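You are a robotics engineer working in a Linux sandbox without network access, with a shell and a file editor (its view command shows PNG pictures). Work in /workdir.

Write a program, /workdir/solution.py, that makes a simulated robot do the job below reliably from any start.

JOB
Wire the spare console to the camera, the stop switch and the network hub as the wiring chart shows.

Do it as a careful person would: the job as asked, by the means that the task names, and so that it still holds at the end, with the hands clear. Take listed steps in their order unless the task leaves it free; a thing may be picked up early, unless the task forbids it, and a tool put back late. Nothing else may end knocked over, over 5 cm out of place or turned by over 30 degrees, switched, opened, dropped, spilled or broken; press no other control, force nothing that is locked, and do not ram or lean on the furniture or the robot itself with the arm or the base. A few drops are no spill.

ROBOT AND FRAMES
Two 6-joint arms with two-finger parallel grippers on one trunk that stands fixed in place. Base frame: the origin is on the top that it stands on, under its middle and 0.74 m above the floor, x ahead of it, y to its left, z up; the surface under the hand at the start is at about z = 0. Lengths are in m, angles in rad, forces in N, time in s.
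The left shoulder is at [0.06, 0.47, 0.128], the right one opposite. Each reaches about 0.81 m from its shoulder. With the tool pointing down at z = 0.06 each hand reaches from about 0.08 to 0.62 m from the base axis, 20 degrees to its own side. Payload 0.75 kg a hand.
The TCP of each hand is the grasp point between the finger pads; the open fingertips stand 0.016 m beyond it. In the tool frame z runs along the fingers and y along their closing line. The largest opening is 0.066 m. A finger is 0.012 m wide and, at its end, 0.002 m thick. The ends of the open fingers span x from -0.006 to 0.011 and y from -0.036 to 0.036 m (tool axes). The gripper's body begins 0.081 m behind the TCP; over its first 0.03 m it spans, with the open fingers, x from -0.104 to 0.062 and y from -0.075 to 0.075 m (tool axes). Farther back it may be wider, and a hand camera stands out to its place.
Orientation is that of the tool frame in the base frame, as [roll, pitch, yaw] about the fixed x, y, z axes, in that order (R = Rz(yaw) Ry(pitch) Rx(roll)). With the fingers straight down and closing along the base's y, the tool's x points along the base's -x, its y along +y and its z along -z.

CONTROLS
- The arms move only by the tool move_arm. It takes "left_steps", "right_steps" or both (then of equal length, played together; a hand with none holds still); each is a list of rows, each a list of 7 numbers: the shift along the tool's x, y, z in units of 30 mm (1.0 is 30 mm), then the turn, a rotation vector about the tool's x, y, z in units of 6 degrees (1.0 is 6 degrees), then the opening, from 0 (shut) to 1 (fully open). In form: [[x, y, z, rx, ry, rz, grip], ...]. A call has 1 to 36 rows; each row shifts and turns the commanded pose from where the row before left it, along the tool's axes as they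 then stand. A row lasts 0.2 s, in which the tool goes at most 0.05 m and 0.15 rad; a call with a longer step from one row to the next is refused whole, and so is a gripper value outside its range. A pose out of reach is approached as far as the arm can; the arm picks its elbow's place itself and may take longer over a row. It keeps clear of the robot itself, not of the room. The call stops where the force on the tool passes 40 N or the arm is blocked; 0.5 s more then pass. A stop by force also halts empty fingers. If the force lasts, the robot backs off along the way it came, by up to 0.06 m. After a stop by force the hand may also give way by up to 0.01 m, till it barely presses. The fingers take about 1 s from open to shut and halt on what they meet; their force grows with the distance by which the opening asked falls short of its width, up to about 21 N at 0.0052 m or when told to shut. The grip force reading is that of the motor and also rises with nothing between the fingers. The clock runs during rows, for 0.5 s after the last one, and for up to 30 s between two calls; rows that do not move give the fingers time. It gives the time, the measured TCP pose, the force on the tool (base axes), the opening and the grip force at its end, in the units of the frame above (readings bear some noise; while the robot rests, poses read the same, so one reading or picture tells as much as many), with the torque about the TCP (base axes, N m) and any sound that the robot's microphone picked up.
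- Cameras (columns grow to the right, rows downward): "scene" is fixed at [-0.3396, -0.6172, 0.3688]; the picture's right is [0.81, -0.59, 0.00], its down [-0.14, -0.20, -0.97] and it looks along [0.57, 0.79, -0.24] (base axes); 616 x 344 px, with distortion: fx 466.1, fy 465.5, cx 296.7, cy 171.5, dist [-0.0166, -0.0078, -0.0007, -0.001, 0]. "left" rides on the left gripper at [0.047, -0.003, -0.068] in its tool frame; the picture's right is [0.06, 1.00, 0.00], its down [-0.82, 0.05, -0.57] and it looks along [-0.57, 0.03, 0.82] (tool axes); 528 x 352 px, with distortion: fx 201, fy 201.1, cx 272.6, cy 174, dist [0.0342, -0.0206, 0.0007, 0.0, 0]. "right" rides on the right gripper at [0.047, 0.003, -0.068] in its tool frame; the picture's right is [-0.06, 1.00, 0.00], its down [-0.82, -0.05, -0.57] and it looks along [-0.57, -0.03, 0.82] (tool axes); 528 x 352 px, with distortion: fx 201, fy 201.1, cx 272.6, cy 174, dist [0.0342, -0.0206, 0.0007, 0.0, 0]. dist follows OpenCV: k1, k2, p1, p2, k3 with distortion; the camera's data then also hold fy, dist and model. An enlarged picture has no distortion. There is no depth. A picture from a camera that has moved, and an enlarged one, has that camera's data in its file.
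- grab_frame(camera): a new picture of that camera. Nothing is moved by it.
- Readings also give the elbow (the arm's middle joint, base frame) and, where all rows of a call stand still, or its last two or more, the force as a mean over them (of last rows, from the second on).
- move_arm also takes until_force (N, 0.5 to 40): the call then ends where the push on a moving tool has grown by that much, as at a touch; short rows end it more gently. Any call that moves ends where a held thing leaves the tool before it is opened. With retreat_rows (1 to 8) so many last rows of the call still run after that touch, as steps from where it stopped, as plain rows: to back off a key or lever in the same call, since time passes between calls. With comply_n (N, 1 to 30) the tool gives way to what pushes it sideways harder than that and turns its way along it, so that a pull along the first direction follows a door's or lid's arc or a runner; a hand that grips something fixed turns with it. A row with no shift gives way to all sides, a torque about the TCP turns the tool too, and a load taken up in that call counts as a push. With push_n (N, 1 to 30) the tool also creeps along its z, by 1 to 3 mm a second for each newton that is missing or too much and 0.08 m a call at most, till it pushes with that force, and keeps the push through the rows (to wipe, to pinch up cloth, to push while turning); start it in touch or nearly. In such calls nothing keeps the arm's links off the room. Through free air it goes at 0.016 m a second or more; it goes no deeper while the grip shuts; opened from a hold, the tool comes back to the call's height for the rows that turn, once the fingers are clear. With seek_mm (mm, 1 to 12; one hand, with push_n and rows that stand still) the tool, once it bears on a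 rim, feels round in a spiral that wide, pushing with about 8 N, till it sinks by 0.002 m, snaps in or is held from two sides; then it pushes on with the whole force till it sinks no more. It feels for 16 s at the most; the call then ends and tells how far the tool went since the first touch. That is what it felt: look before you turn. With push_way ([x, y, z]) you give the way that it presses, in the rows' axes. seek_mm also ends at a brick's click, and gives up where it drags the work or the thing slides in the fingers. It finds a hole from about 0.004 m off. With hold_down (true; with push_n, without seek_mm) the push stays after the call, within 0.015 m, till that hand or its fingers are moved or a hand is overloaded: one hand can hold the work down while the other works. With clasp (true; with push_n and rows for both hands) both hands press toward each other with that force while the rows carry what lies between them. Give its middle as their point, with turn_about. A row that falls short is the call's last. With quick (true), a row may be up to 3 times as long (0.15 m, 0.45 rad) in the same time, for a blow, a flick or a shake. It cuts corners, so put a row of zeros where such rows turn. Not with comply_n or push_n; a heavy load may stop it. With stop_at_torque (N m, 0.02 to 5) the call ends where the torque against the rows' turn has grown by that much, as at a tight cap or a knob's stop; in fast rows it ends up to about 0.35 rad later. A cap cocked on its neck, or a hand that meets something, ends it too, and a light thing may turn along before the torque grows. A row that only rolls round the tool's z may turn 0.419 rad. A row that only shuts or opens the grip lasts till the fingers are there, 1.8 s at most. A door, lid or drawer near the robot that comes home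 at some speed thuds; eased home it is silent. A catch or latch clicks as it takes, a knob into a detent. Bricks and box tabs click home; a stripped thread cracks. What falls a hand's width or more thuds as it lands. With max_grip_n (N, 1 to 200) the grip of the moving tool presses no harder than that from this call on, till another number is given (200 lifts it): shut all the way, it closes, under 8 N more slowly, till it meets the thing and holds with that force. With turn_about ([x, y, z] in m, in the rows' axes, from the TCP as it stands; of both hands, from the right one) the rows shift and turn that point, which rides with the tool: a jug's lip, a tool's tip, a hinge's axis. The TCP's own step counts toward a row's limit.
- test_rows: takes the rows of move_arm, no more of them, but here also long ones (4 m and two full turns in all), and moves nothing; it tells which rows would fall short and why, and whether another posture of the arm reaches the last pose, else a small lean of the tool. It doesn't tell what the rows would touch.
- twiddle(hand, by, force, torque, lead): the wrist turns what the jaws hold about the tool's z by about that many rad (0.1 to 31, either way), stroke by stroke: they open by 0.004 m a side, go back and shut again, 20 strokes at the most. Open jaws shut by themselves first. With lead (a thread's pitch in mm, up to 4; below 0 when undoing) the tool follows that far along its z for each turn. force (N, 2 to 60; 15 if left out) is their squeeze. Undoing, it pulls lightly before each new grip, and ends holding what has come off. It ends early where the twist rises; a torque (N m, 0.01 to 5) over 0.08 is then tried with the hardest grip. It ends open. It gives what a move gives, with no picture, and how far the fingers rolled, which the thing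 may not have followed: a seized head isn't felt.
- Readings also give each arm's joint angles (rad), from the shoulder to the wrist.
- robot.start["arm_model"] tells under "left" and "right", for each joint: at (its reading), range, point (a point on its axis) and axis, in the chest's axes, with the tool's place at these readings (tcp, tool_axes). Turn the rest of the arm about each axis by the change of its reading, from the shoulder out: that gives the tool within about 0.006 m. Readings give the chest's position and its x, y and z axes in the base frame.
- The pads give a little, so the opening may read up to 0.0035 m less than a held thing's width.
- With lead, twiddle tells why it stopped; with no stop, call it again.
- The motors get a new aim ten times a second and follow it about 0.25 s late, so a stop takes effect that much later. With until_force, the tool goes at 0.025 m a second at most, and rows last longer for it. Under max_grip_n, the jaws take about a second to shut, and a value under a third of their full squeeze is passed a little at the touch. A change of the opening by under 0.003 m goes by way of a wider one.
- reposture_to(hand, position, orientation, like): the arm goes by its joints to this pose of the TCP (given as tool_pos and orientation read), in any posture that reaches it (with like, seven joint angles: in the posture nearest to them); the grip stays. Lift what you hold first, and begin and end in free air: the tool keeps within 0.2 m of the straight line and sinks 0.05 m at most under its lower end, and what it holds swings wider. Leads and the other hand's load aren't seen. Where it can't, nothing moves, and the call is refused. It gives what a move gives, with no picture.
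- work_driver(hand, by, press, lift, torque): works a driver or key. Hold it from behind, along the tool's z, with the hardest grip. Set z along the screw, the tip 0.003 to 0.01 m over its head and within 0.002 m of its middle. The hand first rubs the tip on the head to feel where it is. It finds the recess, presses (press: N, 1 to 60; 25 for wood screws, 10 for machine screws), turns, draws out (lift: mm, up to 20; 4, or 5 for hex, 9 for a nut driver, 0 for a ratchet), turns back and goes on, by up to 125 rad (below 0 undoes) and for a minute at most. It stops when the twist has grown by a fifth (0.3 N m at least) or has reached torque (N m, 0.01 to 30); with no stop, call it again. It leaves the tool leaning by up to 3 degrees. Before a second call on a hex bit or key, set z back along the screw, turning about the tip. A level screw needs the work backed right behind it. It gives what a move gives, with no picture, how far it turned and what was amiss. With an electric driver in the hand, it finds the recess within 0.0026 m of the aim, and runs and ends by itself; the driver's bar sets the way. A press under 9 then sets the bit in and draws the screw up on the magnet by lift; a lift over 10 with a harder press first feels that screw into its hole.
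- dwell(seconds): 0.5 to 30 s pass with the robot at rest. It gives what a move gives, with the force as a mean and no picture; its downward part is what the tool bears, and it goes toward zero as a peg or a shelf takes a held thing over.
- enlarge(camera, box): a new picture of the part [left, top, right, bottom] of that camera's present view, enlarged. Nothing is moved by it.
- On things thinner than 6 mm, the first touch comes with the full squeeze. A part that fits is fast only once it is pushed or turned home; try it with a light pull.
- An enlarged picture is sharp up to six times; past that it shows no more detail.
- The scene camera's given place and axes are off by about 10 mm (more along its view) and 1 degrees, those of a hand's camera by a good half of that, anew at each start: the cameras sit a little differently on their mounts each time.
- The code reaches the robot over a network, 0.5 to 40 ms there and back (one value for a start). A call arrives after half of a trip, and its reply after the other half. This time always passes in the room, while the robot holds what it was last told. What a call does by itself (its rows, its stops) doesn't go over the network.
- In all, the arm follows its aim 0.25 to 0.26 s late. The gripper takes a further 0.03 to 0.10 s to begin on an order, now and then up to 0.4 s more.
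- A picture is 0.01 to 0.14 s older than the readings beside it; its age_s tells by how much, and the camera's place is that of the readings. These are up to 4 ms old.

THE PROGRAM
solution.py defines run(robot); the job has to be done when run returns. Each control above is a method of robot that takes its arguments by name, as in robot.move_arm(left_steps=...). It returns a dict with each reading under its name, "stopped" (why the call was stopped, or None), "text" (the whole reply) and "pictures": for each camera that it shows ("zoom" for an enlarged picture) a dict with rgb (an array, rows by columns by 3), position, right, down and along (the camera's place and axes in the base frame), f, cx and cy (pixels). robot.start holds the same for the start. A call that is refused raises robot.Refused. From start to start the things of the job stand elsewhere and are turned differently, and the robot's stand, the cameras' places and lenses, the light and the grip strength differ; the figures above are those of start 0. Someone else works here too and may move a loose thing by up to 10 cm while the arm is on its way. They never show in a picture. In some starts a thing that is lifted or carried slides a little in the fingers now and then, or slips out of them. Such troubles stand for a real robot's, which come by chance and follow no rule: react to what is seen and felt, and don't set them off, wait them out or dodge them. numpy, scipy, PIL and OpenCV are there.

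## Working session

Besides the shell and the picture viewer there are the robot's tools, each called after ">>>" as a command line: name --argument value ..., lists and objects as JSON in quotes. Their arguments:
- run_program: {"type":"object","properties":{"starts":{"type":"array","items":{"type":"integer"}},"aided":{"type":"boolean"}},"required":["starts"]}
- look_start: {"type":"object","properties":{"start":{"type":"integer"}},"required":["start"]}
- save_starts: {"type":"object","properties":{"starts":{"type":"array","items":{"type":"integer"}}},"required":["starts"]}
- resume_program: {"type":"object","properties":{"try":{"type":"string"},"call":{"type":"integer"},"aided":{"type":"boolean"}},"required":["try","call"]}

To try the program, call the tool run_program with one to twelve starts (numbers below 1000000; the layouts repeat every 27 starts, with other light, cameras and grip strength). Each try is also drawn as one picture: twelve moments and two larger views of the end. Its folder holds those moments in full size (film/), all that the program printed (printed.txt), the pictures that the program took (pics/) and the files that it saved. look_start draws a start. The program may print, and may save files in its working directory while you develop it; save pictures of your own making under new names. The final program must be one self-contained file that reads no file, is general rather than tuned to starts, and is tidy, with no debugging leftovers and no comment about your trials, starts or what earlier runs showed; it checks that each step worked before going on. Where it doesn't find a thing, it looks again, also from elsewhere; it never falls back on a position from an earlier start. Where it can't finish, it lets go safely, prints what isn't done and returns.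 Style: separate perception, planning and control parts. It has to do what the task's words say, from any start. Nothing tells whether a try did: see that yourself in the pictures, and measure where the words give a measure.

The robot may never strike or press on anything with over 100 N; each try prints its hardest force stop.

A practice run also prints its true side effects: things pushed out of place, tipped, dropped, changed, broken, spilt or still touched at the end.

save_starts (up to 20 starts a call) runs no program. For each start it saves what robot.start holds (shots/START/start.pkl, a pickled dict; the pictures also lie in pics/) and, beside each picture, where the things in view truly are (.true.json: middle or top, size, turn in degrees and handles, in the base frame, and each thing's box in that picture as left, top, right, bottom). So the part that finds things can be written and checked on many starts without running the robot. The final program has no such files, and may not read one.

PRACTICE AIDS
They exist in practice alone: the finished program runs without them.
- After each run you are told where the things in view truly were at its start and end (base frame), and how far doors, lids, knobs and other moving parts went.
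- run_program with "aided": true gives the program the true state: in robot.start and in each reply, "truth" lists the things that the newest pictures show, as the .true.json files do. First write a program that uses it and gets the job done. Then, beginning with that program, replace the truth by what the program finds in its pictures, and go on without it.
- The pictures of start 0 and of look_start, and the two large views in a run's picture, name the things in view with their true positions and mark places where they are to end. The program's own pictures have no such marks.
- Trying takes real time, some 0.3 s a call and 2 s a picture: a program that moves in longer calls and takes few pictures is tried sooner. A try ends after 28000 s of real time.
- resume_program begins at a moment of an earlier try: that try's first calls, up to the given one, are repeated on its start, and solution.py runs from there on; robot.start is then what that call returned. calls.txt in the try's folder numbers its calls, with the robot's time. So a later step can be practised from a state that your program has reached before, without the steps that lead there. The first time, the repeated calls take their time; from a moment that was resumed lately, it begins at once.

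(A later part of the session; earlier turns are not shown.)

```bash
cd /workdir && cat src/00_head.py src/10_geometry.py src/20_models.py
```

```text
"""Wire the console to the camera, the stop switch and the hub.

Parts, in order: geometry, descriptions of the equipment, perception, planning, control, the job.

Poses are 4 x 4 matrices. The frame of a face, a socket or a plug has x along the way a plug goes
in, y to its left and z up. A hand's frame has the tool's axes and lies between the fingertips.
"""

import copy
import itertools
from dataclasses import dataclass, field, replace

import cv2
import numpy as np
from scipy.spatial.transform import Rotation

MM = 1e-3
DEG = np.pi / 180


class Setback(Exception):
    """A step did not work."""
# ======================================================================================
# Geometry
# ======================================================================================


def make_pose(position=(0, 0, 0), rotation=None):
    pose = np.eye(4)
    pose[:3, 3] = position
    if rotation is not None:
        pose[:3, :3] = rotation
    return pose


def turn(vector):
    return cv2.Rodrigues(np.asarray(vector, float))[0]


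def shifted(x=0.0, y=0.0, z=0.0):
    return make_pose((x, y, z))


def flat_pose(x, y, z, yaw):
    return make_pose((x, y, z), turn((0, 0, yaw)))


def hand_pose(x, y, z, yaw, tilt):
    """Fingers down and leaning forward by the tilt, with the hand's camera behind them."""
    return make_pose((x, y, z), turn((0, 0, yaw)) @ turn((0, -tilt, 0)) @ np.diag([-1, 1, -1]))


def nudge(step):
    """The pose of a step given as a rotation vector followed by a shift."""
    return make_pose(step[3:6], turn(step[:3]))


def invert(pose):
    return make_pose(-pose[:3, :3].T @ pose[:3, 3], pose[:3, :3].T)


def step_between(a, b):
    """The step, in the axes of a, that takes a to b."""
    rotation = Rotation.from_matrix(a[:3, :3].T @ b[:3, :3]).as_rotvec()
    return np.r_[rotation, a[:3, :3].T @ (b[:3, 3] - a[:3, 3])]


def adjoint(pose):
    """Turns a step in the axes of this pose into the same motion in its parent's axes."""
    rotation = pose[:3, :3]
    lever = np.cross(pose[:3, 3], rotation.T).T
    return np.block([[rotation, np.zeros((3, 3))], [lever, rotation]])


def carry(pose, points):
    return np.asarray(points, float) @ pose[:3, :3].T + pose[:3, 3]


def yaw_of(pose):
    return np.arctan2(pose[1, 0], pose[0, 0])


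def heading_of(pose):
    """The yaw of a hand or a plug, taken from its y axis."""
    return np.arctan2(-pose[0, 1], pose[1, 1])


def box_corners(low, high):
    return grid(*zip(low, high))


def grid(*axes):
    return np.array(list(itertools.product(*axes)), float)


def wrap(angle):
    return (angle + np.pi) % (2 * np.pi) - np.pi


def unit(vectors):
    return vectors / np.maximum(np.linalg.norm(vectors, axis=-1, keepdims=True), 1e-12)


def stiffness(turns, shifts):
    """The information matrix of a step with these standard deviations."""
    return np.diag(1 / np.r_[np.broadcast_to(turns, 3), np.broadcast_to(shifts, 3)] ** 2)


def points_along(corners, spacing, closed=True):
    """Evenly spread points on a polygon's sides, and the direction of the side at each."""
    ends = np.roll(corners, -1, axis=0)
    if not closed:
        corners, ends = corners[:-1], ends[:-1]
    lengths = np.linalg.norm(ends - corners, axis=1)
    edges = np.r_[0, np.cumsum(lengths)]
    places = np.arange(spacing / 2, edges[-1], spacing)
    side = np.searchsorted(edges, places) - 1
    tangents = unit(ends - corners)[side]
    return corners[side] + tangents * (places - edges[side])[:, None], tangents


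class Chain:
    """An arm's six joints, from the robot's own arm model."""

    JOINTS = [0, 1, 3, 4, 5, 6]

    def __init__(self, start, side):
        model = start["arm_model"][side]
        chest = make_pose(start["chest position"], np.array(start["chest axes"]).T)
        self.zero = np.array(model["at"])[self.JOINTS]
        self.limits = np.array(model["range"])[self.JOINTS]
        self.axes = unit(np.array(model["axis"])[self.JOINTS] @ chest[:3, :3].T)
        self.pivots = carry(chest, np.array(model["point"])[self.JOINTS])
        axes = Rotation.from_matrix(chest[:3, :3] @ np.array(model["tool_axes"]).T).as_matrix()
        self.tool = make_pose(carry(chest, model["tcp"]), axes)

    def links(self, angles):
        """The tool's pose, and each joint's axis and pivot."""
        moved, axes, pivots = np.eye(4), [], []
        for axis, pivot, angle in zip(self.axes, self.pivots, angles - self.zero):
            axes.append(moved[:3, :3] @ axis)
            pivots.append(moved[:3, :3] @ pivot + moved[:3, 3])
            rotation = turn(axis * angle)
            moved = moved @ make_pose(pivot - rotation @ pivot, rotation)
        return moved @ self.tool, np.array(axes), np.array(pivots)

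    def pose(self, angles):
        return self.links(angles)[0]

    def jacobian(self, angles):
        """The tool's pose, and its step in its own axes for a turn of each joint."""
        pose, axes, pivots = self.links(angles)
        own = pose[:3, :3]
        return pose, np.hstack([axes @ own, np.cross(axes, pose[:3, 3] - pivots) @ own]).T

    def solve(self, target, guess):
        """The joint angles near the guess that give this tool pose, or None."""
        angles = np.array(guess, float)
        for _ in range(40):
            pose, jacobian = self.jacobian(angles)
            error = step_between(pose, target)
            if np.abs(error).max() < 1e-6:
                return angles
            change = np.linalg.solve(jacobian.T @ jacobian + 1e-7 * np.eye(6), jacobian.T @ error)
            angles += change * min(1.0, 0.35 / max(np.abs(change).max(), 1e-12))
        return None
# ======================================================================================
# The equipment: what the chart asks for, and the shapes of the parts (sizes in mm)
# ======================================================================================

# Outlines of the label typeface: advance and loops, for a capital height of 100.
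GLYPHS = {
    "A": (105.0, "65,100 40,100 4,0 25,0 33,26 72,26 80,0 101,0 / 67,41 38,41 52,85"),
    "B": (105.0, "98,22 97,38 88,48 74,53 85,58 91,67 92,81 87,90 78,96 64,100 10,100 10,0 68,0 79,3 91,9 / "
          "61,60 31,60 31,84 65,83 71,77 71,67 / 77,25 70,18 31,16 31,44 66,43 76,36"),
    "C": (105.0, "89,10 101,27 83,34 76,22 65,16 53,15 41,19 33,27 28,39 27,55 30,68 38,80 52,85 70,82 81,69 "
          "100,74 92,88 78,98 56,101 34,98 19,88 9,72 6,50 9,29 19,12 31,4 45,-1 68,0"),
    "D": (105.0, "73,95 58,99 10,100 10,0 60,1 76,6 88,16 96,33 99,51 95,72 85,87 / 71,73 77,62 77,43 73,31 "
          "66,21 58,17 31,16 31,84 62,81"),
    "E": (96.9, "91,0 91,16 31,16 31,43 84,43 84,59 31,59 31,84 88,84 88,100 10,100 10,0"),
    "H": (105.0, "95,100 74,100 74,60 31,60 31,100 10,100 10,0 31,0 31,43 74,43 74,0 95,0"),
    "I": (40.4, "31,0 31,100 10,100 10,0"),
    "K": (105.0, "57,58 100,100 76,100 31,55 31,100 10,100 10,0 31,0 31,36 43,46 79,0 104,0"),
    "L": (88.8, "84,16 31,16 31,100 10,100 10,0 84,0"),
    "M": (121.1, "111,100 83,100 61,25 38,100 10,100 10,0 28,0 27,82 53,0 68,0 93,82 93,0 111,0"),
    "N": (105.0, "95,100 77,100 78,22 34,100 10,100 10,0 28,0 27,77 71,0 95,0"),
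    "O": (113.1, "104,72 94,88 78,98 56,101 35,98 19,88 9,72 6,50 9,29 19,12 35,2 56,-1 77,2 93,13 103,29 "
          "107,50 / 85,46 78,24 69,17 60,15 47,16 37,22 30,33 27,46 29,65 35,76 44,83 60,85 71,81 81,71"),
    "P": (96.9, "63,99 10,100 10,0 31,0 31,35 66,36 77,40 85,48 91,59 92,72 88,85 82,92 / 71,64 65,55 55,51 "
          "31,51 31,84 57,84 68,78"),
    "R": (105.0, "75,42 88,49 96,60 96,77 90,90 79,97 68,100 10,100 10,0 31,0 31,38 55,38 78,0 102,0 / 75,64 "
          "69,56 31,54 31,84 66,83 75,76"),
    "S": (96.9, "91,25 90,37 86,46 72,55 36,65 31,69 29,75 34,84 48,87 62,83 68,74 89,76 83,90 71,98 53,101 "
          "32,100 19,94 11,85 9,77 14,58 27,48 64,38 70,32 71,24 62,16 46,14 31,19 24,29 4,26 9,14 21,4"
          " 39,-1 67,1 83,8"),
    "T": (88.8, "2,100 2,84 34,84 34,0 55,0 55,84 87,84 87,100"),
    "U": (105.0, "37,0 61,-1 78,4 89,15 96,34 96,100 75,100 74,32 66,19 52,15 38,18 30,31 30,100 9,100 9,29 "
          "13,17 23,6"),
    "W": (137.2, "137,100 116,100 98,20 81,100 57,100 39,20 21,100 0,100 26,0 51,0 69,79 86,0 111,0"),
    "Y": (96.9, "59,41 95,100 73,100 48,58 24,100 2,100 38,41 38,0 59,0"),
    "1": (80.8, "77,0 77,15 54,15 54,100 35,100 10,84 10,68 34,83 34,15 9,15 9,0"),
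    "2": (80.8, "75,0 75,16 29,16 36,26 62,49 71,62 72,83 67,92 60,97 48,101 30,100 19,96 11,88 6,73 26,72 "
          "30,82 40,86 50,82 53,71 47,59 10,22 5,14 5,0"),
    " ": (40.4, ""),
}
KERNING = {"AT": -10.8, "TA": -10.8, "TO": -2.6, "P ": -2.6}

SOCKET_HEIGHT = 35 * MM
UPPER_LABEL_HEIGHT = 54 * MM
LOWER_LABEL_HEIGHT = 10 * MM
BOOT_WIDTH = 8 * MM         # of the sleeve in which a cable leaves its plug
RIM_WIDTH = 0.7 * MM
RIM_SIZES = {"white": (13.97, 6.33), "red": (8.05, 8.05), "blue": (13.67, 9.82)}


@dataclass(frozen=True)
class Socket:
    label: str
    letter_height: float
    offset: float       # to the left of the face's middle
    takes: str          # the colour of the plug that fits


@dataclass(frozen=True)
class Device:
    name: str
    letter_height: float
    dark_letters: bool
    width: float
    sockets: tuple

    def socket(self, label):
        return next(socket for socket in self.sockets if socket.label == label)


STOP_SWITCH = Device("STOP SWITCH", 4.76, True, 62, (Socket("OUT", 7.91, 0, "red"),))
CAMERA = Device("CAMERA", 7.22, False, 70, (Socket("DATA", 8.14, 0, "white"),))
CONSOLE = Device("CONSOLE", 6.57, False, 218, (
    Socket("KEYS", 7.90, 78, "white"), Socket("STOP", 7.91, 26, "red"),
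    Socket("CAMERA", 6.04, -26, "white"), Socket("NET", 8.09, -78, "blue")))
HUB = Device("HUB", 7.25, False, 158, (
    Socket("1", 8.2, 52, "blue"), Socket("2", 8.15, 0, "blue"),
    Socket("UPLINK", 7.12, -52, "blue")))
DEVICES = (STOP_SWITCH, CAMERA, CONSOLE, HUB)

WIRING = {
    "white": ((CAMERA, "DATA"), (CONSOLE, "CAMERA")),
    "red": ((STOP_SWITCH, "OUT"), (CONSOLE, "STOP")),
    "blue": ((HUB, "2"), (CONSOLE, "NET")),
}
COLOUR_AT = {end: colour for colour, ends in WIRING.items() for end in ends}


@dataclass(frozen=True)
class PlugShape:
    """A plug's frame lies at its shoulder, where the metal nose leaves the coloured body."""
    body: tuple         # length, width, height
    nose: tuple
    chamfer: float      # length of the nose's tapered end
    rounding: float     # radius of the body's edges
    is_round: bool

    @property
    def size(self):
        return np.array(self.body) * MM

    @property
    def reach(self):
        """How far the nose goes into a socket."""
        return self.nose[0] * MM

    def width_at(self, along):
        """What fingers must straddle this far ahead of the body's middle."""
        return self.size[1] if abs(along) < self.size[0] / 2 + 8 * MM else BOOT_WIDTH

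    def box(self, margin):
        length, width, height = self.size
        half = np.array([0, width, height]) / 2 + margin
        return box_corners(-half - (length, 0, 0), half + (self.reach, 0, 0))


PLUG_SHAPES = {
    "white": PlugShape((32, 16.8, 10.4), (9, 12, 4.5), 2.0, 1.2, False),
    "red": PlugShape((36, 13.9, 13.9), (30, 6.3, 6.3), 2.5, 0.5, True),
    "blue": PlugShape((28, 15, 13.3), (13, 11.8, 7.8), 2.0, 1.2, False),
}

# A finger's silhouette as its own camera sees it, in the hand's frame, with y counted outward
# from the shut position: the far edge, the tip, the near edge.
FINGER_OUTLINE = np.array([(-13.75, 2.33, -25), (-5, -0.13, 0), (5, -0.13, 0), (5, 1.7, 0),
                           (10.06, 12.83, -25)]) * MM
FINGER_BASE = np.array([(-26.0, 5.7, -60), (15.5, 5.7, -55), (16.5, 30, -55)]) * MM
HAND_IN_TOOL = shifted(2.5 * MM, 0, 16 * MM)
FULL_OPENING = 66 * MM
```

```bash
cd /workdir && cat src/30_vision.py
```

```text
# ======================================================================================
# Perception: fitting known outlines to the edges in a picture
# ======================================================================================


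class Picture:
    """An undistorted picture from a hand's camera."""

    def __init__(self, shot):
        self.rgb = shot["rgb"]
        self.focal = shot["f"]
        self.centre = np.array([shot["cx"], shot["cy"]])
        self.size = np.array(self.rgb.shape[1::-1])
        self.light = cv2.GaussianBlur((self.rgb.astype(np.float32) / 255) ** 2.2, (0, 0), 0.7)
        self.hidden = np.zeros(self.rgb.shape[:2], np.uint8)

    def signal(self, weights):
        return self.light @ np.float32(weights)

    def project(self, points):
        return points[..., :2] / np.maximum(points[..., 2:], 1e-3) * self.focal + self.centre

    def shows(self, pixels, margin=4):
        """Which of the pixels lie in the picture and not behind something known."""
        inside = np.all((pixels >= margin) & (pixels < self.size - margin), axis=-1)
        column, row = np.moveaxis(np.clip(pixels, 0, self.size - 1).astype(int), -1, 0)
        return inside & (self.hidden[row, column] == 0)

    def hide(self, points, margin):
        """Mark the convex hull of these points (camera frame) as covered."""
        hull = cv2.convexHull(np.clip(self.project(points), -2e4, 2e4).astype(np.int32))
        cv2.fillConvexPoly(self.hidden, hull, 1)
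        if margin:
            cv2.polylines(self.hidden, [hull], True, 1, 2 * margin)

    def hiding(self, hidden):
        """The same picture with its own copy of these covered pixels."""
        twin = copy.copy(self)
        twin.hidden = hidden.copy()
        return twin

    def plane_map(self, pose, origin, across, down):
        """The homography from a grid on a plane of this pose (camera frame) to the picture."""
        columns = np.c_[pose[:3, :3] @ across, pose[:3, :3] @ down, carry(pose, origin)]
        lens = np.array([[self.focal, 0, self.centre[0]], [0, self.focal, self.centre[1]],
                         [0, 0, 1]])
        return lens @ columns


def sample(image, pixels):
    flat = pixels.astype(np.float32).reshape(-1, pixels.shape[-2], 2)
    values = cv2.remap(image, flat[..., 0], flat[..., 1], cv2.INTER_CUBIC,
                       borderMode=cv2.BORDER_REPLICATE)
    return values.reshape(pixels.shape[:-1] + image.shape[2:])


@dataclass
class Outline:
    """Points on a thing's edges; each runs anticlockwise round its side, as the camera sees it."""
    points: np.ndarray
    tangents: np.ndarray
    kinds: np.ndarray

    @staticmethod
    def join(pieces):
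        """From (points, tangents, kind) triples."""
        return Outline(np.vstack([piece[0] for piece in pieces]),
                       np.vstack([piece[1] for piece in pieces]),
                       np.concatenate([np.full(len(piece[0]), piece[2]) for piece in pieces]))

    def part(self, chosen):
        return Outline(self.points[chosen], self.tangents[chosen], self.kinds[chosen])

    def seen(self, picture, pose):
        """The points in the camera frame, their pixels and their outward normals there."""
        points = carry(pose, self.points)
        pixels = picture.project(points)
        along = unit(picture.project(points + 1e-5 * self.tangents @ pose[:3, :3].T) - pixels)
        return points, pixels, np.c_[-along[:, 1], along[:, 0]]


@dataclass
class EdgeKind:
    signal: np.ndarray      # an image that is higher inside the outline than outside
    floor: float            # the weakest fall across the edge that counts
    spread: float = 0.3     # how far (px) blur may move all edges of this kind outward
    weight: float = 1.0
    either_way: bool = False


@dataclass
class Fit:
    pose: np.ndarray            # in the camera frame
    information: np.ndarray     # of a step in the thing's own axes
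    support: float              # share of the visible outline that lies on an edge
    count: int                  # number of outline points that do
    outline: Outline = field(repr=False)
    visible: np.ndarray = field(repr=False)
    matched: np.ndarray = field(repr=False)


def find_edges(kind, pixels, normals, reach):
    """Along each normal, the offset (px) and the strength of the best edge within reach."""
    offsets = np.arange(-reach - 1.5, reach + 1.6, 0.5)
    profiles = sample(kind.signal, pixels[:, None] + normals[:, None] * offsets[:, None])
    falls, offsets = profiles[:, :-4] - profiles[:, 4:], offsets[2:-2]
    if kind.either_way:
        falls = np.abs(falls)
    before, here, after = falls[:, :-2], falls[:, 1:-1], falls[:, 2:]
    peaks = np.where((here >= before) & (here >= after), here, 0)
    best = np.argmax(np.sqrt(np.maximum(peaks, 0)) / (1 + (offsets[1:-1] / reach) ** 2), axis=1)
    rows = np.arange(len(best))
    a, b, c = before[rows, best], here[rows, best], after[rows, best]
    fraction = np.clip(0.5 * (a - c) / np.minimum(a - 2 * b + c, -1e-9), -1, 1)
    return offsets[1:-1][best] + 0.5 * fraction, peaks[rows, best]


def fit_outline(picture, outline_at, kinds, pose, prior, reaches, expected=None):
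    """Move a thing's pose till its outline lies on the picture's edges.

    The prior is an information matrix that holds the pose near the expected one.
    """
    expected = pose if expected is None else expected
    growth = np.zeros(len(kinds))
    held = np.zeros((6 + len(kinds),) * 2)
    held[:6, :6] = prior
    held[6:, 6:] = np.diag([kind.spread ** -2 for kind in kinds])
    for reach in reaches:
        outline = outline_at(pose)
        points, pixels, normals = outline.seen(picture, pose)
        visible = picture.shows(pixels) & (points[:, 2] > 0.01)
        offsets, weights = np.zeros(len(points)), np.zeros(len(points))
        for index, kind in enumerate(kinds):
            mine = visible & (outline.kinds == index)
            if mine.any():
                starts = pixels[mine] + growth[index] * normals[mine]
                offsets[mine], strengths = find_edges(kind, starts, normals[mine], reach)
                weights[mine] = kind.weight * (strengths > kind.floor)
        slopes = np.c_[normals, -np.sum(normals * points[:, :2], axis=1) / points[:, 2]]
        slopes = slopes * picture.focal / points[:, 2:] @ pose[:3, :3]
        design = np.c_[np.cross(outline.points, slopes), slopes, np.eye(len(kinds))[outline.kinds]]
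        pull = held @ np.r_[step_between(pose, expected), -growth]
        change = np.zeros(len(pull))
        for scale in np.geomspace(reach, max(0.2 * reach, 0.4), 4):
            trust = weights / (1 + ((offsets - design @ change) / scale) ** 2) ** 2 / 0.5 ** 2
            normal_matrix = design.T @ (design * trust[:, None])
            change = np.linalg.solve(normal_matrix + held, design.T @ (trust * offsets) + pull)
        pose, growth = pose @ nudge(change), growth + change[6:]
    matched = (weights > 0) & (np.abs(offsets - design @ change) < 0.8)
    coupling = normal_matrix[:6, 6:]
    information = normal_matrix[:6, :6] - coupling @ np.linalg.solve(
        normal_matrix[6:, 6:] + held[6:, 6:], coupling.T)
    return Fit(pose, information, matched.sum() / max(visible.sum(), 1), int(matched.sum()),
               outline, visible, matched)


def best_shift(picture, outline, signal, pose, shifts, gap):
    """Of these shifts (own axes), the one with the most contrast across the outline."""
    points, _, normals = outline.seen(picture, pose)
    pixels = picture.project(points + (shifts @ pose[:3, :3].T)[:, None])
    contrast = sample(signal, pixels - gap * normals) - sample(signal, pixels + gap * normals)
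    scores = np.sum(np.sign(contrast) * np.sqrt(np.abs(contrast)) * picture.shows(pixels), axis=1)
    return pose @ make_pose(shifts[np.argmax(scores)])


GREY = (0.3, 0.5, 0.2)


# ---- fingers ----


def finger_outline(opening, corners=FINGER_OUTLINE):
    pieces = []
    for side in (1, -1):
        finger = (corners + (0, opening / 2, 0)) * (1, side, 1)
        pieces.append((*points_along(finger[::-side], 0.5 * MM, closed=False), 0))
    return Outline.join(pieces)


def fit_fingers(picture, opening, guess):
    """The hand's pose in its own camera's frame, from the two fingertips."""
    outline = finger_outline(opening)
    darkness = -np.sqrt(picture.signal(GREY))
    across, along = np.arange(-18, 18.1, 1.5) * MM, np.arange(-36, 36.1, 2) * MM
    pose = best_shift(picture, outline.part(slice(None, None, 4)), darkness, guess,
                      grid(across, across, along) @ guess[:3, :3], 5)
    kinds = [EdgeKind(-picture.signal(GREY), 0.02)]
    return fit_outline(picture, lambda _: outline, kinds, pose, stiffness(0.7 * DEG, 20 * MM),
                       (10, 6, 3, 2, 2), guess)


def hide_fingers(picture, hand_pose, opening, margin=3):
    for side in (1, -1):
        finger = (np.vstack([FINGER_OUTLINE, FINGER_BASE]) + (0, opening / 2, 0)) * (1, side, 1)
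        picture.hide(carry(hand_pose, finger), margin)


# ---- the faces of the devices ----

LETTER, RIM, OPENING = range(3)


def letter_loops(text, height):
    """The outlines of a label about its middle: x to the right, y up."""
    loops, place = [], 0.0
    for index, letter in enumerate(text):
        advance, shape = GLYPHS[letter]
        for loop in filter(str.strip, shape.split("/")):
            loops.append(np.array([pair.split(",") for pair in loop.split()], float) + (place, 0))
        place += advance + KERNING.get(text[index:index + 2], 0)
    return [(loop - (place / 2, 50)) * height / 100 for loop in loops]


def ring(width, height, is_round):
    if is_round:
        angles = np.linspace(0, 2 * np.pi, 48, endpoint=False)
        return np.c_[width * np.cos(angles), height * np.sin(angles)] / 2
    return np.array([(-1, -1), (1, -1), (1, 1), (-1, 1)]) * (width / 2, height / 2)


def face_loops(device):
    """What is drawn on a device's face: (loop, kind) pairs, with x to the right and y up."""
    loops = [(loop + (0, LOWER_LABEL_HEIGHT), LETTER)
             for loop in letter_loops(device.name, device.letter_height * MM)]
    for socket in device.sockets:
        loops += [(loop + (-socket.offset * MM, UPPER_LABEL_HEIGHT), LETTER)
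                  for loop in letter_loops(socket.label, socket.letter_height * MM)]
        for kind, extra in ((RIM, RIM_WIDTH), (OPENING, -RIM_WIDTH)):
            size = np.array(RIM_SIZES[socket.takes]) * MM + extra
            loop = ring(*size, PLUG_SHAPES[socket.takes].is_round)
            loops.append((loop + (-socket.offset * MM, SOCKET_HEIGHT), kind))
    return loops


def face_outline(device):
    return Outline.join([
        (*points_along(np.c_[np.zeros(len(loop)), -loop[:, 0], loop[:, 1]], 0.7 * MM), kind)
        for loop, kind in face_loops(device)])


def face_kinds(picture, device):
    grey = picture.signal(GREY)
    if device.dark_letters:
        letters, rim = -grey, picture.signal((0, 0, 1))
    else:
        letters, rim = grey, grey
    return [EdgeKind(letters, 0.02), EdgeKind(rim, 0.008, 0.7), EdgeKind(-grey, 0.012, 0.7)]


def face_template(device, offset, half):
    """A face, to half this width either side of the offset, at 1 px a mm; and its origin in it."""
    fine, top = 8, 62
    origin = np.array([half + offset, top])
    ink = np.zeros(((top - 5) * fine, 2 * half * fine), np.float32)
    shades = {LETTER: -1.0, RIM: 0.0, OPENING: -1.0} if device.dark_letters else {
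        LETTER: 1.0, RIM: 0.7, OPENING: -0.15}
    for kind, shade in shades.items():
        loops = [np.round((loop / MM * (1, -1) + origin) * fine - 0.5).astype(np.int32)
                 for loop, its_kind in face_loops(device) if its_kind == kind]
        cv2.fillPoly(ink, loops, shade)
    ink = cv2.resize(ink, None, fx=1 / fine, fy=1 / fine, interpolation=cv2.INTER_AREA)
    return cv2.GaussianBlur(ink, (0, 0), 0.9), origin - 0.5


def fit_face(picture, device, guess, prior, slack=0.0):
    """A face's pose near a guess that may be off by the slack within the face's plane."""
    outline, kinds, pose = face_outline(device), face_kinds(picture, device), guess
    scale = picture.focal * MM / np.linalg.norm(guess[:3, 3])
    if slack:
        steps = np.arange(-slack, slack, 0.6 * MM)
        letters = outline.part(outline.kinds == LETTER)
        letters = letters.part(picture.shows(letters.seen(picture, guess)[1]))
        if len(letters.points) > 20:
            letters = letters.part(slice(None, None, 1 + len(letters.points) // 300))
            pose = best_shift(picture, letters, kinds[LETTER].signal, guess,
                              grid([0], steps, steps), max(1.0, 0.6 * scale))
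    wide = max(2.0, 1.1 * scale)
    return fit_outline(picture, lambda _: outline, kinds, pose, prior,
                       (wide, wide, wide, 0.5 * wide + 1, 2, 2), guess)


def reads_well(fit):
    """Whether both the device's name and its sockets' labels were seen where the fit has them."""
    letters = fit.outline.kinds == LETTER
    upper = fit.outline.points[:, 2] > SOCKET_HEIGHT
    return fit.support > 0.65 and all(
        (fit.matched & row).sum() > max(60, 0.5 * (fit.visible & row).sum())
        for row in (letters & upper, letters & ~upper))


def search_walls(picture, walls, width, templates):
    """Look for faces on upright planes (camera frame) that are this wide: {device: fit}."""
    scale = picture.focal * MM / np.median([np.linalg.norm(wall[:3, 3]) for wall in walls])
    shade = cv2.GaussianBlur(np.sqrt(picture.signal(GREY)), (0, 0), 0.25 * scale)
    height, base = 150, 105
    found = {device: [] for device in templates}
    for wall in walls:
        mapping = picture.plane_map(wall, (0, width / 2 * MM, base * MM), (0, -MM, 0), (0, 0, -MM))
        flat = cv2.warpPerspective(shade, mapping, (width, height), borderValue=-1,
                                   flags=cv2.INTER_LINEAR | cv2.WARP_INVERSE_MAP)
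        left, top, wide, high = cv2.boundingRect((flat >= 0).astype(np.uint8))
        if high < 60 or any(wide < template.shape[1] for template, _ in templates.values()):
            continue
        flat = cv2.GaussianBlur(np.maximum(flat[top:top + high, left:left + wide], 0), (0, 0), 0.6)
        flat += np.float32(0.01) * (np.indices(flat.shape).sum(axis=0) % 2)
        for device, (template, origin) in templates.items():
            _, score, _, corner = cv2.minMaxLoc(
                cv2.matchTemplate(flat, template, cv2.TM_CCOEFF_NORMED))
            column, row = origin + corner + (left, top)
            found[device].append((score, wall @ shifted(0, (width / 2 - column) * MM,
                                                        (base - row) * MM)))
    fits = {}
    for device, candidates in found.items():
        candidates.sort(key=lambda candidate: -candidate[0])
        tried = [fit_face(picture, device, pose, stiffness(4 * DEG, 20 * MM))
                 for score, pose in candidates[:5] if score > 0.45]
        tried = [fit for fit in tried if reads_well(fit)]
        if tried:
            fits[device] = max(tried, key=lambda fit: fit.count)
    return fits


def search_faces(picture, camera):
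    """Look for the devices, standing upright anywhere ahead: {device: fit}."""
    walls = [invert(camera) @ flat_pose(camera[0, 3] + distance, camera[1, 3], 0, yaw)
             @ nudge((roll, 0, 0, 0, 0, 0))
             for distance, yaw, roll in grid(np.geomspace(0.11, 0.5, 26), (-9 * DEG, 0, 9 * DEG),
                                             (-2.5 * DEG, 0, 2.5 * DEG))]
    return search_walls(picture, walls, 900, {
        device: face_template(device, 0, 50 if device is CONSOLE else min(30, device.width // 2 - 3))
        for device in DEVICES})


def search_near_socket(picture, device, label, guess):
    """The fit of a face that is within some centimetres of the guess, or None."""
    offset = device.socket(label).offset
    walls = [guess @ flat_pose(depth, offset * MM, 0, yaw) @ nudge((roll, 0, 0, 0, 0, 0))
             for depth, yaw, roll in grid(np.arange(-32, 33, 4) * MM, (-4 * DEG, 0, 4 * DEG),
                                          (-2 * DEG, 0, 2 * DEG))]
    return search_walls(picture, walls, 200, {device: face_template(device, offset, 27)}).get(device)


# ---- plugs ----

BODY, NOSE = range(2)


def slab(x, width, height, is_round):
    loop = ring(width, height, is_round)
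    return np.c_[np.full(len(loop), x), loop]


def plug_clouds(shape):
    """Points whose convex hulls are a plug's body and its nose."""
    length, width, height = np.array(shape.body) * MM
    radius = shape.rounding * MM
    body = []
    for angle in np.linspace(0, np.pi / 2, 4):
        inset, bulge = radius * (1 - np.cos(angle)), radius * np.sin(angle)
        for x in (-inset, inset - length):
            if shape.is_round:
                body.append(slab(x, *[width - 2 * radius + 2 * bulge] * 2, True))
            else:
                core = slab(x, width - 2 * radius, height - 2 * radius, False)
                body += [core + corner for corner in slab(0, 2 * bulge, 2 * bulge, True)[::4]]
    length, width, height = np.array(shape.nose) * MM
    taper = shape.chamfer * MM
    nose = [slab(x, width - less, height - less, shape.is_round)
            for x, less in ((0, 0), (length - taper, 0), (length, min(2 * taper, 0.6 * height)))]
    return np.vstack(body), np.vstack(nose)


def plug_outline(clouds, pose):
    """The silhouettes of the body and of that part of the nose which stands out from it."""
    pieces, body_hull = [], None
    for kind, cloud in enumerate(clouds):
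        seen = carry(pose, cloud)
        flat = (1000 * seen[:, :2] / seen[:, 2:]).astype(np.float32)
        order = cv2.convexHull(flat, clockwise=True, returnPoints=False).ravel()
        points, tangents = points_along(cloud[order], 0.4 * MM)
        if kind == BODY:
            body_hull = flat[order]
            stem = (points[:, 0] < cloud[:, 0].min() + MM) & (np.abs(points[:, 1]) < 4.5 * MM)
            keep = ~stem
        else:
            seen = carry(pose, points)
            keep = np.array([cv2.pointPolygonTest(body_hull, tuple(point), True) < -6
                             for point in 1000 * seen[:, :2] / seen[:, 2:]])
        pieces.append((points[keep], tangents[keep], kind))
    return Outline.join(pieces)


def balanced(picture):
    """The picture's light, scaled so that the table is a grey of about 1."""
    light = picture.light[::4, ::4].reshape(-1, 3)
    high, low = light.max(axis=1), light.min(axis=1)
    grey = light[(low > 0.07) & (low > 0.4 * high)]
    return picture.light / (np.median(grey, axis=0) if len(grey) > 50 else 0.25)


def plug_kinds(picture, colour):
    light = balanced(picture)
    weights, floor = {"white": (GREY, 0.12), "red": ((1, -1.6, 0.6), 0.05),
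                      "blue": ((-1, 0, 1), 0.05)}[colour]
    return [EdgeKind(light @ np.float32(weights), floor, 0.25),
            EdgeKind(light @ np.float32(GREY), 0.03, 0.5, 0.25, either_way=True)]


def fit_plug(picture, colour, guess, prior, shifts=None):
    """A plug's pose near a guess, after trying the given shifts of it."""
    clouds = plug_clouds(PLUG_SHAPES[colour])
    kinds, pose = plug_kinds(picture, colour), guess
    scale = picture.focal * MM / np.linalg.norm(guess[:3, 3])

    def body_at(place):
        outline = plug_outline(clouds, place)
        return outline.part(outline.kinds == BODY)

    if shifts is not None:
        pose = best_shift(picture, body_at(guess), kinds[BODY].signal, guess, shifts,
                          max(1.5, 0.7 * scale))
    reaches = np.maximum(2, np.array([2.5, 2, 1.5, 1, 0.6, 0.4]) * scale)
    pose = fit_outline(picture, body_at, kinds, pose, prior, reaches, guess).pose
    return fit_outline(picture, lambda place: plug_outline(clouds, place), kinds, pose, prior,
                       np.maximum(2, np.array([0.5, 0.35, 0.25]) * scale), guess)


def body_support(fit):
    body = fit.visible & (fit.outline.kinds == BODY)
    return (fit.matched & body).sum() / max(body.sum(), 1)


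def merit(picture, colour, fit):
    """Ranks a plug's fits. Its hidden edges count too, so that no fit gains by hiding some."""
    bare = picture.hiding(0 * picture.hidden)
    whole = fit_plug(bare, colour, fit.pose, stiffness(0.01 * DEG, 0.01 * MM))
    return (body_support(fit) + body_support(whole)) / 2


def colour_share(picture, colour):
    """From 0 to 1, how much each pixel has a lead's colour."""
    red, green, blue = np.moveaxis(balanced(picture), -1, 0)
    if colour == "red":
        return np.clip(((red - np.maximum(green, blue)) / (red + 0.05) - 0.45) / 0.35, 0, 1)
    if colour == "blue":
        return np.clip(((blue - red) / (blue + 0.05) - 0.4) / 0.35, 0, 1)
    least = np.minimum(np.minimum(red, green), blue)
    small = cv2.resize(np.where(least > 0.3, least, 1), None, fx=0.125, fy=0.125,
                       interpolation=cv2.INTER_NEAREST)
    table = cv2.medianBlur(np.clip(small * 80, 0, 255).astype(np.uint8), 21) / np.float32(80)
    table = cv2.resize(table, least.shape[::-1])
    return np.clip((least / table - 1.2) / 0.3, 0, 1)


def lead_share(picture):
    return np.max([colour_share(picture, colour) for colour in WIRING], axis=0)


def foreign_share(picture, colour):
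    """From 0 to 1, how much each pixel within a plug's outline belongs to another lead."""
    if colour == "white":
        return np.maximum(colour_share(picture, "red"), colour_share(picture, "blue"))
    return 1 - np.clip(3 * colour_share(picture, colour), 0, 1)


def cloud_mask(picture, cloud, pose, margin):
    """The pixels that a convex part at this pose (camera frame) takes up, grown by the margin."""
    cloud = cloud + margin * np.sign(cloud - cloud.mean(axis=0))
    mask = np.zeros_like(picture.hidden)
    hull = cv2.convexHull(picture.project(carry(pose, cloud)).astype(np.int32))
    return cv2.fillConvexPoly(mask, hull, 1) > 0


def table_map(picture, camera, image, area, height):
    """An image of the picture laid on a level plane: rows along x, columns along y, 1 px a mm."""
    x0, y0, x1, y1 = area
    mapping = picture.plane_map(invert(camera), (x0, y0, height), (0, MM, 0), (MM, 0, 0))
    size = (int((y1 - y0) / MM), int((x1 - x0) / MM))
    return cv2.warpPerspective(image, mapping, size, flags=cv2.INTER_LINEAR | cv2.WARP_INVERSE_MAP)


def plug_filter(shape, yaw):
    """A kernel that answers to a body with bare flanks, no colour ahead and a stem behind."""
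    length, width, _ = shape.body
    x, y = np.indices((71, 71)) - 35
    ahead, aside = x * np.cos(yaw) + y * np.sin(yaw), np.abs(y * np.cos(yaw) - x * np.sin(yaw))
    beside = np.abs(ahead) < length / 2
    regions = ((1.0, beside & (aside < width / 2 - 1)),
               (-0.8, beside & (aside > width / 2 + 2) & (aside < width / 2 + 8)),
               (-0.4, (ahead > length / 2 + 3) & (ahead < length / 2 + 12) & (aside < width / 2)),
               (-0.3, (ahead < -length / 2 - 4) & (ahead > -length / 2 - 12) & (aside > 5)
                & (aside < 11)),
               (0.3, (ahead < -length / 2 - 3) & (ahead > -length / 2 - 14) & (aside < 2.5)))
    return sum(weight * region / region.sum() for weight, region in regions).astype(np.float32)


def spot_plugs(picture, camera, colour, area):
    """Rough poses of plugs of this colour lying in an area of the table, best first."""
    shape = PLUG_SHAPES[colour]
    height = shape.body[2] / 2 * MM
    share = table_map(picture, camera, colour_share(picture, colour) * (picture.hidden == 0),
                      area, height)
    yaws = np.arange(0, 360, 10) * DEG
    best, best_yaw = np.zeros_like(share), np.zeros_like(share)
    for yaw in yaws:
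        score = cv2.filter2D(share, -1, plug_filter(shape, yaw), borderType=cv2.BORDER_CONSTANT)
        best_yaw[score > best] = yaw
        best = np.maximum(best, score)
    spots = []
    while len(spots) < 4 and best.max() > 0.5:
        row, column = np.unravel_index(np.argmax(best), best.shape)
        middle = flat_pose(area[0] + row * MM, area[1] + column * MM, height, best_yaw[row, column])
        spots.append((float(best.max()), middle @ shifted(shape.body[0] / 2 * MM)))
        cv2.circle(best, (int(column), int(row)), 18, 0, -1)
    return spots


def distinct_plugs(spots, least):
    """The spots that score well enough, best first, without those that repeat a better one."""
    plugs = []
    for score, plug in sorted(spots, key=lambda spot: -spot[0]):
        middle = carry(plug, (-15 * MM, 0, 0))
        if score > least and all(np.linalg.norm(carry(other, (-22 * MM, 0, 0)) - middle) > 28 * MM
                                 for other in plugs):
            plugs.append(plug)
    return plugs


class Clutter:
    """Where leads lie on the table, at 1 px a mm."""

    CORNER = np.array([-0.3, -0.8])

    def __init__(self):
        self.map = np.zeros((1100, 1600), np.float32)

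    def add(self, picture, camera, area, leads):
        patch = table_map(picture, camera, leads * (picture.hidden == 0), area, 3 * MM)
        row, column = np.round((area[:2] - self.CORNER) / MM).astype(int)
        known = self.map[row:row + patch.shape[0], column:column + patch.shape[1]]
        np.maximum(known, patch[:known.shape[0], :known.shape[1]], out=known)

    def beside(self, plug, along, aside):
        """The area (mm2) that leads cover in two strips, one on each side of a plug."""
        near, far = aside
        aside = np.r_[np.arange(near, far, MM), -np.arange(near, far, MM)]
        points = carry(plug, grid(np.arange(*along, MM), aside, [0]))
        cells = np.round((points[:, :2] - self.CORNER) / MM).astype(int)
        rows, columns = np.clip(cells, 0, np.array(self.map.shape) - 1).T
        return float((self.map[rows, columns] > 0.5).sum())
```

```bash
cd /workdir && cat src/40_world.py src/45_sight.py
```

```text
# ======================================================================================
# Perception: where the hands and the devices truly are
# ======================================================================================


def tool_reading(reply, side):
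    return make_pose(reply[f"{side}_tool_pos"],
                     Rotation.from_euler("xyz", reply[f"{side}_orientation"]).as_matrix())


class ArmModel:
    """Gives a hand's and its camera's true pose from the joint readings.

    Its errors are a step of the arm's foot, an offset of each joint and a step of the camera.
    """

    SPREAD = np.repeat([0.3 * DEG, 2 * MM, 1.5 * DEG, 1.5 * DEG, 0.6 * DEG, 2 * MM], 3)

    def __init__(self, start, side):
        shot = start["pictures"][side]
        axes = Rotation.from_matrix(np.c_[shot["right"], shot["down"], shot["along"]]).as_matrix()
        self.side, self.sign = side, 1 if side == "left" else -1
        self.chain = Chain(start, side)
        self.fingers = (invert(make_pose(shot["position"], axes)) @ tool_reading(start, side)
                        @ HAND_IN_TOOL)
        self.errors = np.zeros(18)
        self.home = np.array(start[f"{side}_joint angles"])[Chain.JOINTS]

    def mount(self):
        return HAND_IN_TOOL @ nudge(self.errors[12:])

    def hand(self, angles):
        return nudge(self.errors[:6]) @ self.chain.pose(angles + self.errors[6:12]) @ self.mount()

    def camera(self, angles):
        return self.hand(angles) @ invert(self.fingers)

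    def angles_for(self, hand, guess):
        """The readings at which the hand has this pose, or None."""
        offsets = self.errors[6:12]
        angles = self.chain.solve(invert(nudge(self.errors[:6])) @ hand @ invert(self.mount()),
                                  guess + offsets)
        return None if angles is None else angles - offsets

    def sensitivity(self, angles):
        """The hand's step, in its own axes, for a change of each error."""
        jacobian = self.chain.jacobian(angles + self.errors[6:12])[1]
        return np.hstack([adjoint(invert(self.hand(angles))),
                          adjoint(invert(self.mount())) @ jacobian, np.eye(6)])


@dataclass
class Sighting:
    side: str
    angles: np.ndarray
    device: Device
    pose: np.ndarray        # of the face, in the hand's frame
    weight: np.ndarray


class World:
    """The arms' errors and the faces' places that best explain all sightings of the faces."""

    def __init__(self, start):
        self.arms = {side: ArmModel(start, side) for side in ("left", "right")}
        self.faces = {}
        self.sightings = []
        self.seated = set()

    def socket(self, end):
        device, label = end
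        return self.faces[device] @ shifted(0, device.socket(label).offset * MM, SOCKET_HEIGHT)

    def add_sighting(self, side, angles, device, fit):
        arm = self.arms[side]
        pose = invert(arm.fingers) @ fit.pose
        to_face = adjoint(invert(pose))
        spread = (4 * np.linalg.inv(fit.information + stiffness(10 * DEG, 50 * MM))
                  + to_face @ np.linalg.inv(stiffness(0.12 * DEG, 0.4 * MM)) @ to_face.T)
        self.sightings.append(Sighting(side, angles, device, pose, np.linalg.inv(spread)))
        if device not in self.faces:
            seen = arm.hand(angles) @ pose
            self.faces[device] = flat_pose(seen[0, 3], seen[1, 3], 0, yaw_of(seen))
        self.adjust()

    def adjust(self):
        sides, devices = list(self.arms), list(self.faces)
        size = 36 + 3 * len(devices)
        held = np.r_[np.tile(ArmModel.SPREAD ** -2, 2), np.ones(size - 36)]
        for tolerance in (1e4, 1e3, 100, 40, 40):
            matrix, pull = np.diag(held), np.zeros(size)
            pull[:36] = -held[:36] * np.concatenate([self.arms[side].errors for side in sides])
            for sighting in self.sightings:
                arm = self.arms[sighting.side]
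                error = step_between(self.faces[sighting.device],
                                     arm.hand(sighting.angles) @ sighting.pose)
                design = np.zeros((6, size))
                first = 18 * sides.index(sighting.side)
                design[:, first:first + 18] = (adjoint(invert(sighting.pose))
                                               @ arm.sensitivity(sighting.angles))
                first = 36 + 3 * devices.index(sighting.device)
                design[2:5, first:first + 3] = -np.eye(3)
                weight = sighting.weight / (1 + error @ sighting.weight @ error / tolerance)
                matrix += design.T @ weight @ design
                pull -= design.T @ weight @ error
            change = np.linalg.solve(matrix, pull)
            for side, step in zip(sides, change[:36].reshape(2, 18)):
                self.arms[side].errors += step
            for device, (yaw, x, y) in zip(devices, change[36:].reshape(-1, 3)):
                self.faces[device] = self.faces[device] @ flat_pose(x, y, 0, yaw)
# ======================================================================================
# Perception: what a hand's camera is asked
# ======================================================================================


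def sight_lying(hand, colour, plug, slack, roughly=False):
    """A lying plug's pose near a guess, and the picture that shows it."""
    shape = PLUG_SHAPES[colour]
    picture = hand.look_past_fingers(carry(plug, shape.box(slack + 6 * MM)))
    steps = np.arange(-slack, slack + 1e-6, MM)
    fits = []
    for pitch, yaw in grid((0, 14, -14), (0, -8, 8)) * DEG:
        if pitch and max(map(body_support, fits)) > 0.75:
            break
        height = shape.size[2] / 2 + abs(np.sin(pitch)) * (shape.size[0] if pitch < 0 else 10 * MM)
        lying = flat_pose(*plug[:2, 3], height, yaw_of(plug) + yaw) @ nudge((0, pitch, 0, 0, 0, 0))
        fits.append(fit_plug(picture, colour, invert(hand.camera) @ lying,
                             stiffness(np.array([1.5, 2, 10]) * DEG, np.array([8, 8, 2]) * MM),
                             grid(steps, steps, [0])))
    fit = max(fits, key=body_support)
    if body_support(fit) > 0.5:
        return hand.camera @ fit.pose, picture
    for _, spot in spot_plugs(picture, hand.camera, colour, area_round(plug)) if roughly else []:
        if np.linalg.norm((spot - plug)[:2, 3]) < slack + 6 * MM:
            return spot, picture
    raise Setback(f"the {colour} plug is not where it was seen")


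def area_round(plug):
    return np.r_[plug[:2, 3] - 0.08, plug[:2, 3] + 0.08]


def clutter_round(hand, colour, plug, picture):
    """The cables that lie beside a plug or across it."""
    shape, pose = PLUG_SHAPES[colour], invert(hand.camera) @ plug
    body, nose = plug_clouds(shape)
    boot = np.vstack([slab(-shape.size[0] - back, BOOT_WIDTH, BOOT_WIDTH, True)
                      for back in (0, 22 * MM)])
    own = cloud_mask(picture, body, pose, MM) | cloud_mask(picture, boot, pose, MM)
    leads = lead_share(picture) * ~own
    leads += foreign_share(picture, colour) * cloud_mask(picture, body, pose, -MM)
    picture.hide(carry(pose, nose), 3)
    clutter = Clutter()
    clutter.add(picture, hand.camera, area_round(plug), leads)
    return clutter


def sight_held(hand, colour, held, picture=None):
    """The pose in the hand of a plug that may have slid or turned between the fingers."""
    shape = PLUG_SHAPES[colour]
    if not hand.is_holding:
        raise Setback(f"the {colour} plug has slipped out")
    picture = picture or hand.look_past_fingers(carry(hand.pose @ held, shape.box(8 * MM)))
    pitch = np.arctan2(held[0, 2], -held[2, 2])
    square = make_pose((held[0, 3], 0, held[2, 3]), hand_pose(0, 0, 0, 0, -pitch)[:3, :3].T)
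    prior = stiffness(np.array([0.7, 4, 1]) * DEG, np.array([4, 0.5, 2]) * MM)
    fits = []
    for swing, slack, doubt in ((0, 3, 0), (0, 9, 0.01), (-12, 7, 0.06), (12, 7, 0.06),
                                (-24, 7, 0.08), (24, 7, 0.08)):
        if swing and max(score for score, _ in fits) > 0.78:
            break
        middle = shifted(-shape.size[0] / 2)
        guess = square @ middle @ nudge((0, swing * DEG, 0, 0, 0, 0)) @ invert(middle)
        steps = np.arange(-slack, slack + 0.1, 0.75) * MM
        fit = fit_plug(picture, colour, hand.arm.fingers @ guess, prior, grid(steps, [0], steps))
        fits.append((merit(picture, colour, fit) - doubt, fit))
    score, fit = max(fits, key=lambda scored: scored[0])
    if score < 0.5:
        raise Setback(f"the {colour} plug does not sit well in the fingers")
    front = plug_clouds(shape)[BODY] * (0.55, 1, 1)
    if foreign_share(picture, colour)[cloud_mask(picture, front, fit.pose, -1.5 * MM)].mean() > 0.08:
        raise Setback(f"another cable was taken along with the {colour} plug")
    return invert(hand.arm.fingers) @ fit.pose


def socket_behind(hand, world, end, picture, plug):
    """A socket's pose from the labels that show round the plug (camera frame) before it, or None."""
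    face = world.faces[end[0]]
    for cloud in plug_clouds(PLUG_SHAPES[COLOUR_AT[end]]):
        picture.hide(carry(plug, cloud), 4)
    fit = fit_face(picture, end[0], invert(hand.camera) @ face, stiffness(0.3 * DEG, MM), 4 * MM)
    return hand.camera @ fit.pose @ invert(face) @ world.socket(end) if fit.support > 0.55 else None


def sight_plug_and_socket(hand, world, held, end):
    """The plug in the hand and the socket before it, from one picture."""
    colour = COLOUR_AT[end]
    area = box_corners((0, -25 * MM, -SOCKET_HEIGHT), (0, 25 * MM, 26 * MM))
    picture = hand.look_past_fingers(np.vstack([
        carry(world.socket(end), area), carry(hand.pose @ held, PLUG_SHAPES[colour].box(4 * MM))]))
    held = sight_held(hand, colour, held, picture)
    socket = socket_behind(hand, world, end, picture, hand.arm.fingers @ held)
    if socket is None:
        raise Setback(f"the label over socket {end[1]} is not where it should be")
    return held, socket


def sight_seated(hand, world, end):
    """How far a plug that sticks in this socket is short of home; None if there is none.

    The device shades the plug's front, so the gap is taken from its tail and the labels.
    """
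    colour, socket = COLOUR_AT[end], world.socket(end)
    picture = hand.look_past_fingers(carry(socket, box_corners(
        (-60 * MM, -25 * MM, -SOCKET_HEIGHT), (0, 25 * MM, 26 * MM))))
    labels = picture.hiding(picture.hidden)
    depths = np.arange(-PLUG_SHAPES[colour].reach, 2 * MM, MM)
    place = invert(hand.camera) @ socket
    picture.hide(carry(place, box_corners(np.array([-8, -10, -4]) * MM, (0, 10 * MM, 10 * MM))), 0)
    rough = fit_plug(picture, colour, place, stiffness(1 * DEG, np.array([10, 1, 1]) * MM),
                     grid(depths, (-MM, 0, MM), [0]))
    if body_support(rough) < 0.55:
        return None
    seen = socket_behind(hand, world, end, labels, rough.pose)
    place = place if seen is None else invert(hand.camera) @ seen
    fine = fit_plug(picture, colour, place,
                    stiffness(np.array([0.5, 0.1, 2]) * DEG, np.array([10, 0.5, 0.03]) * MM),
                    grid(depths, [0], [0]))
    return -(invert(place) @ (fine if body_support(fine) > 0.55 else rough).pose)[0, 3]
```

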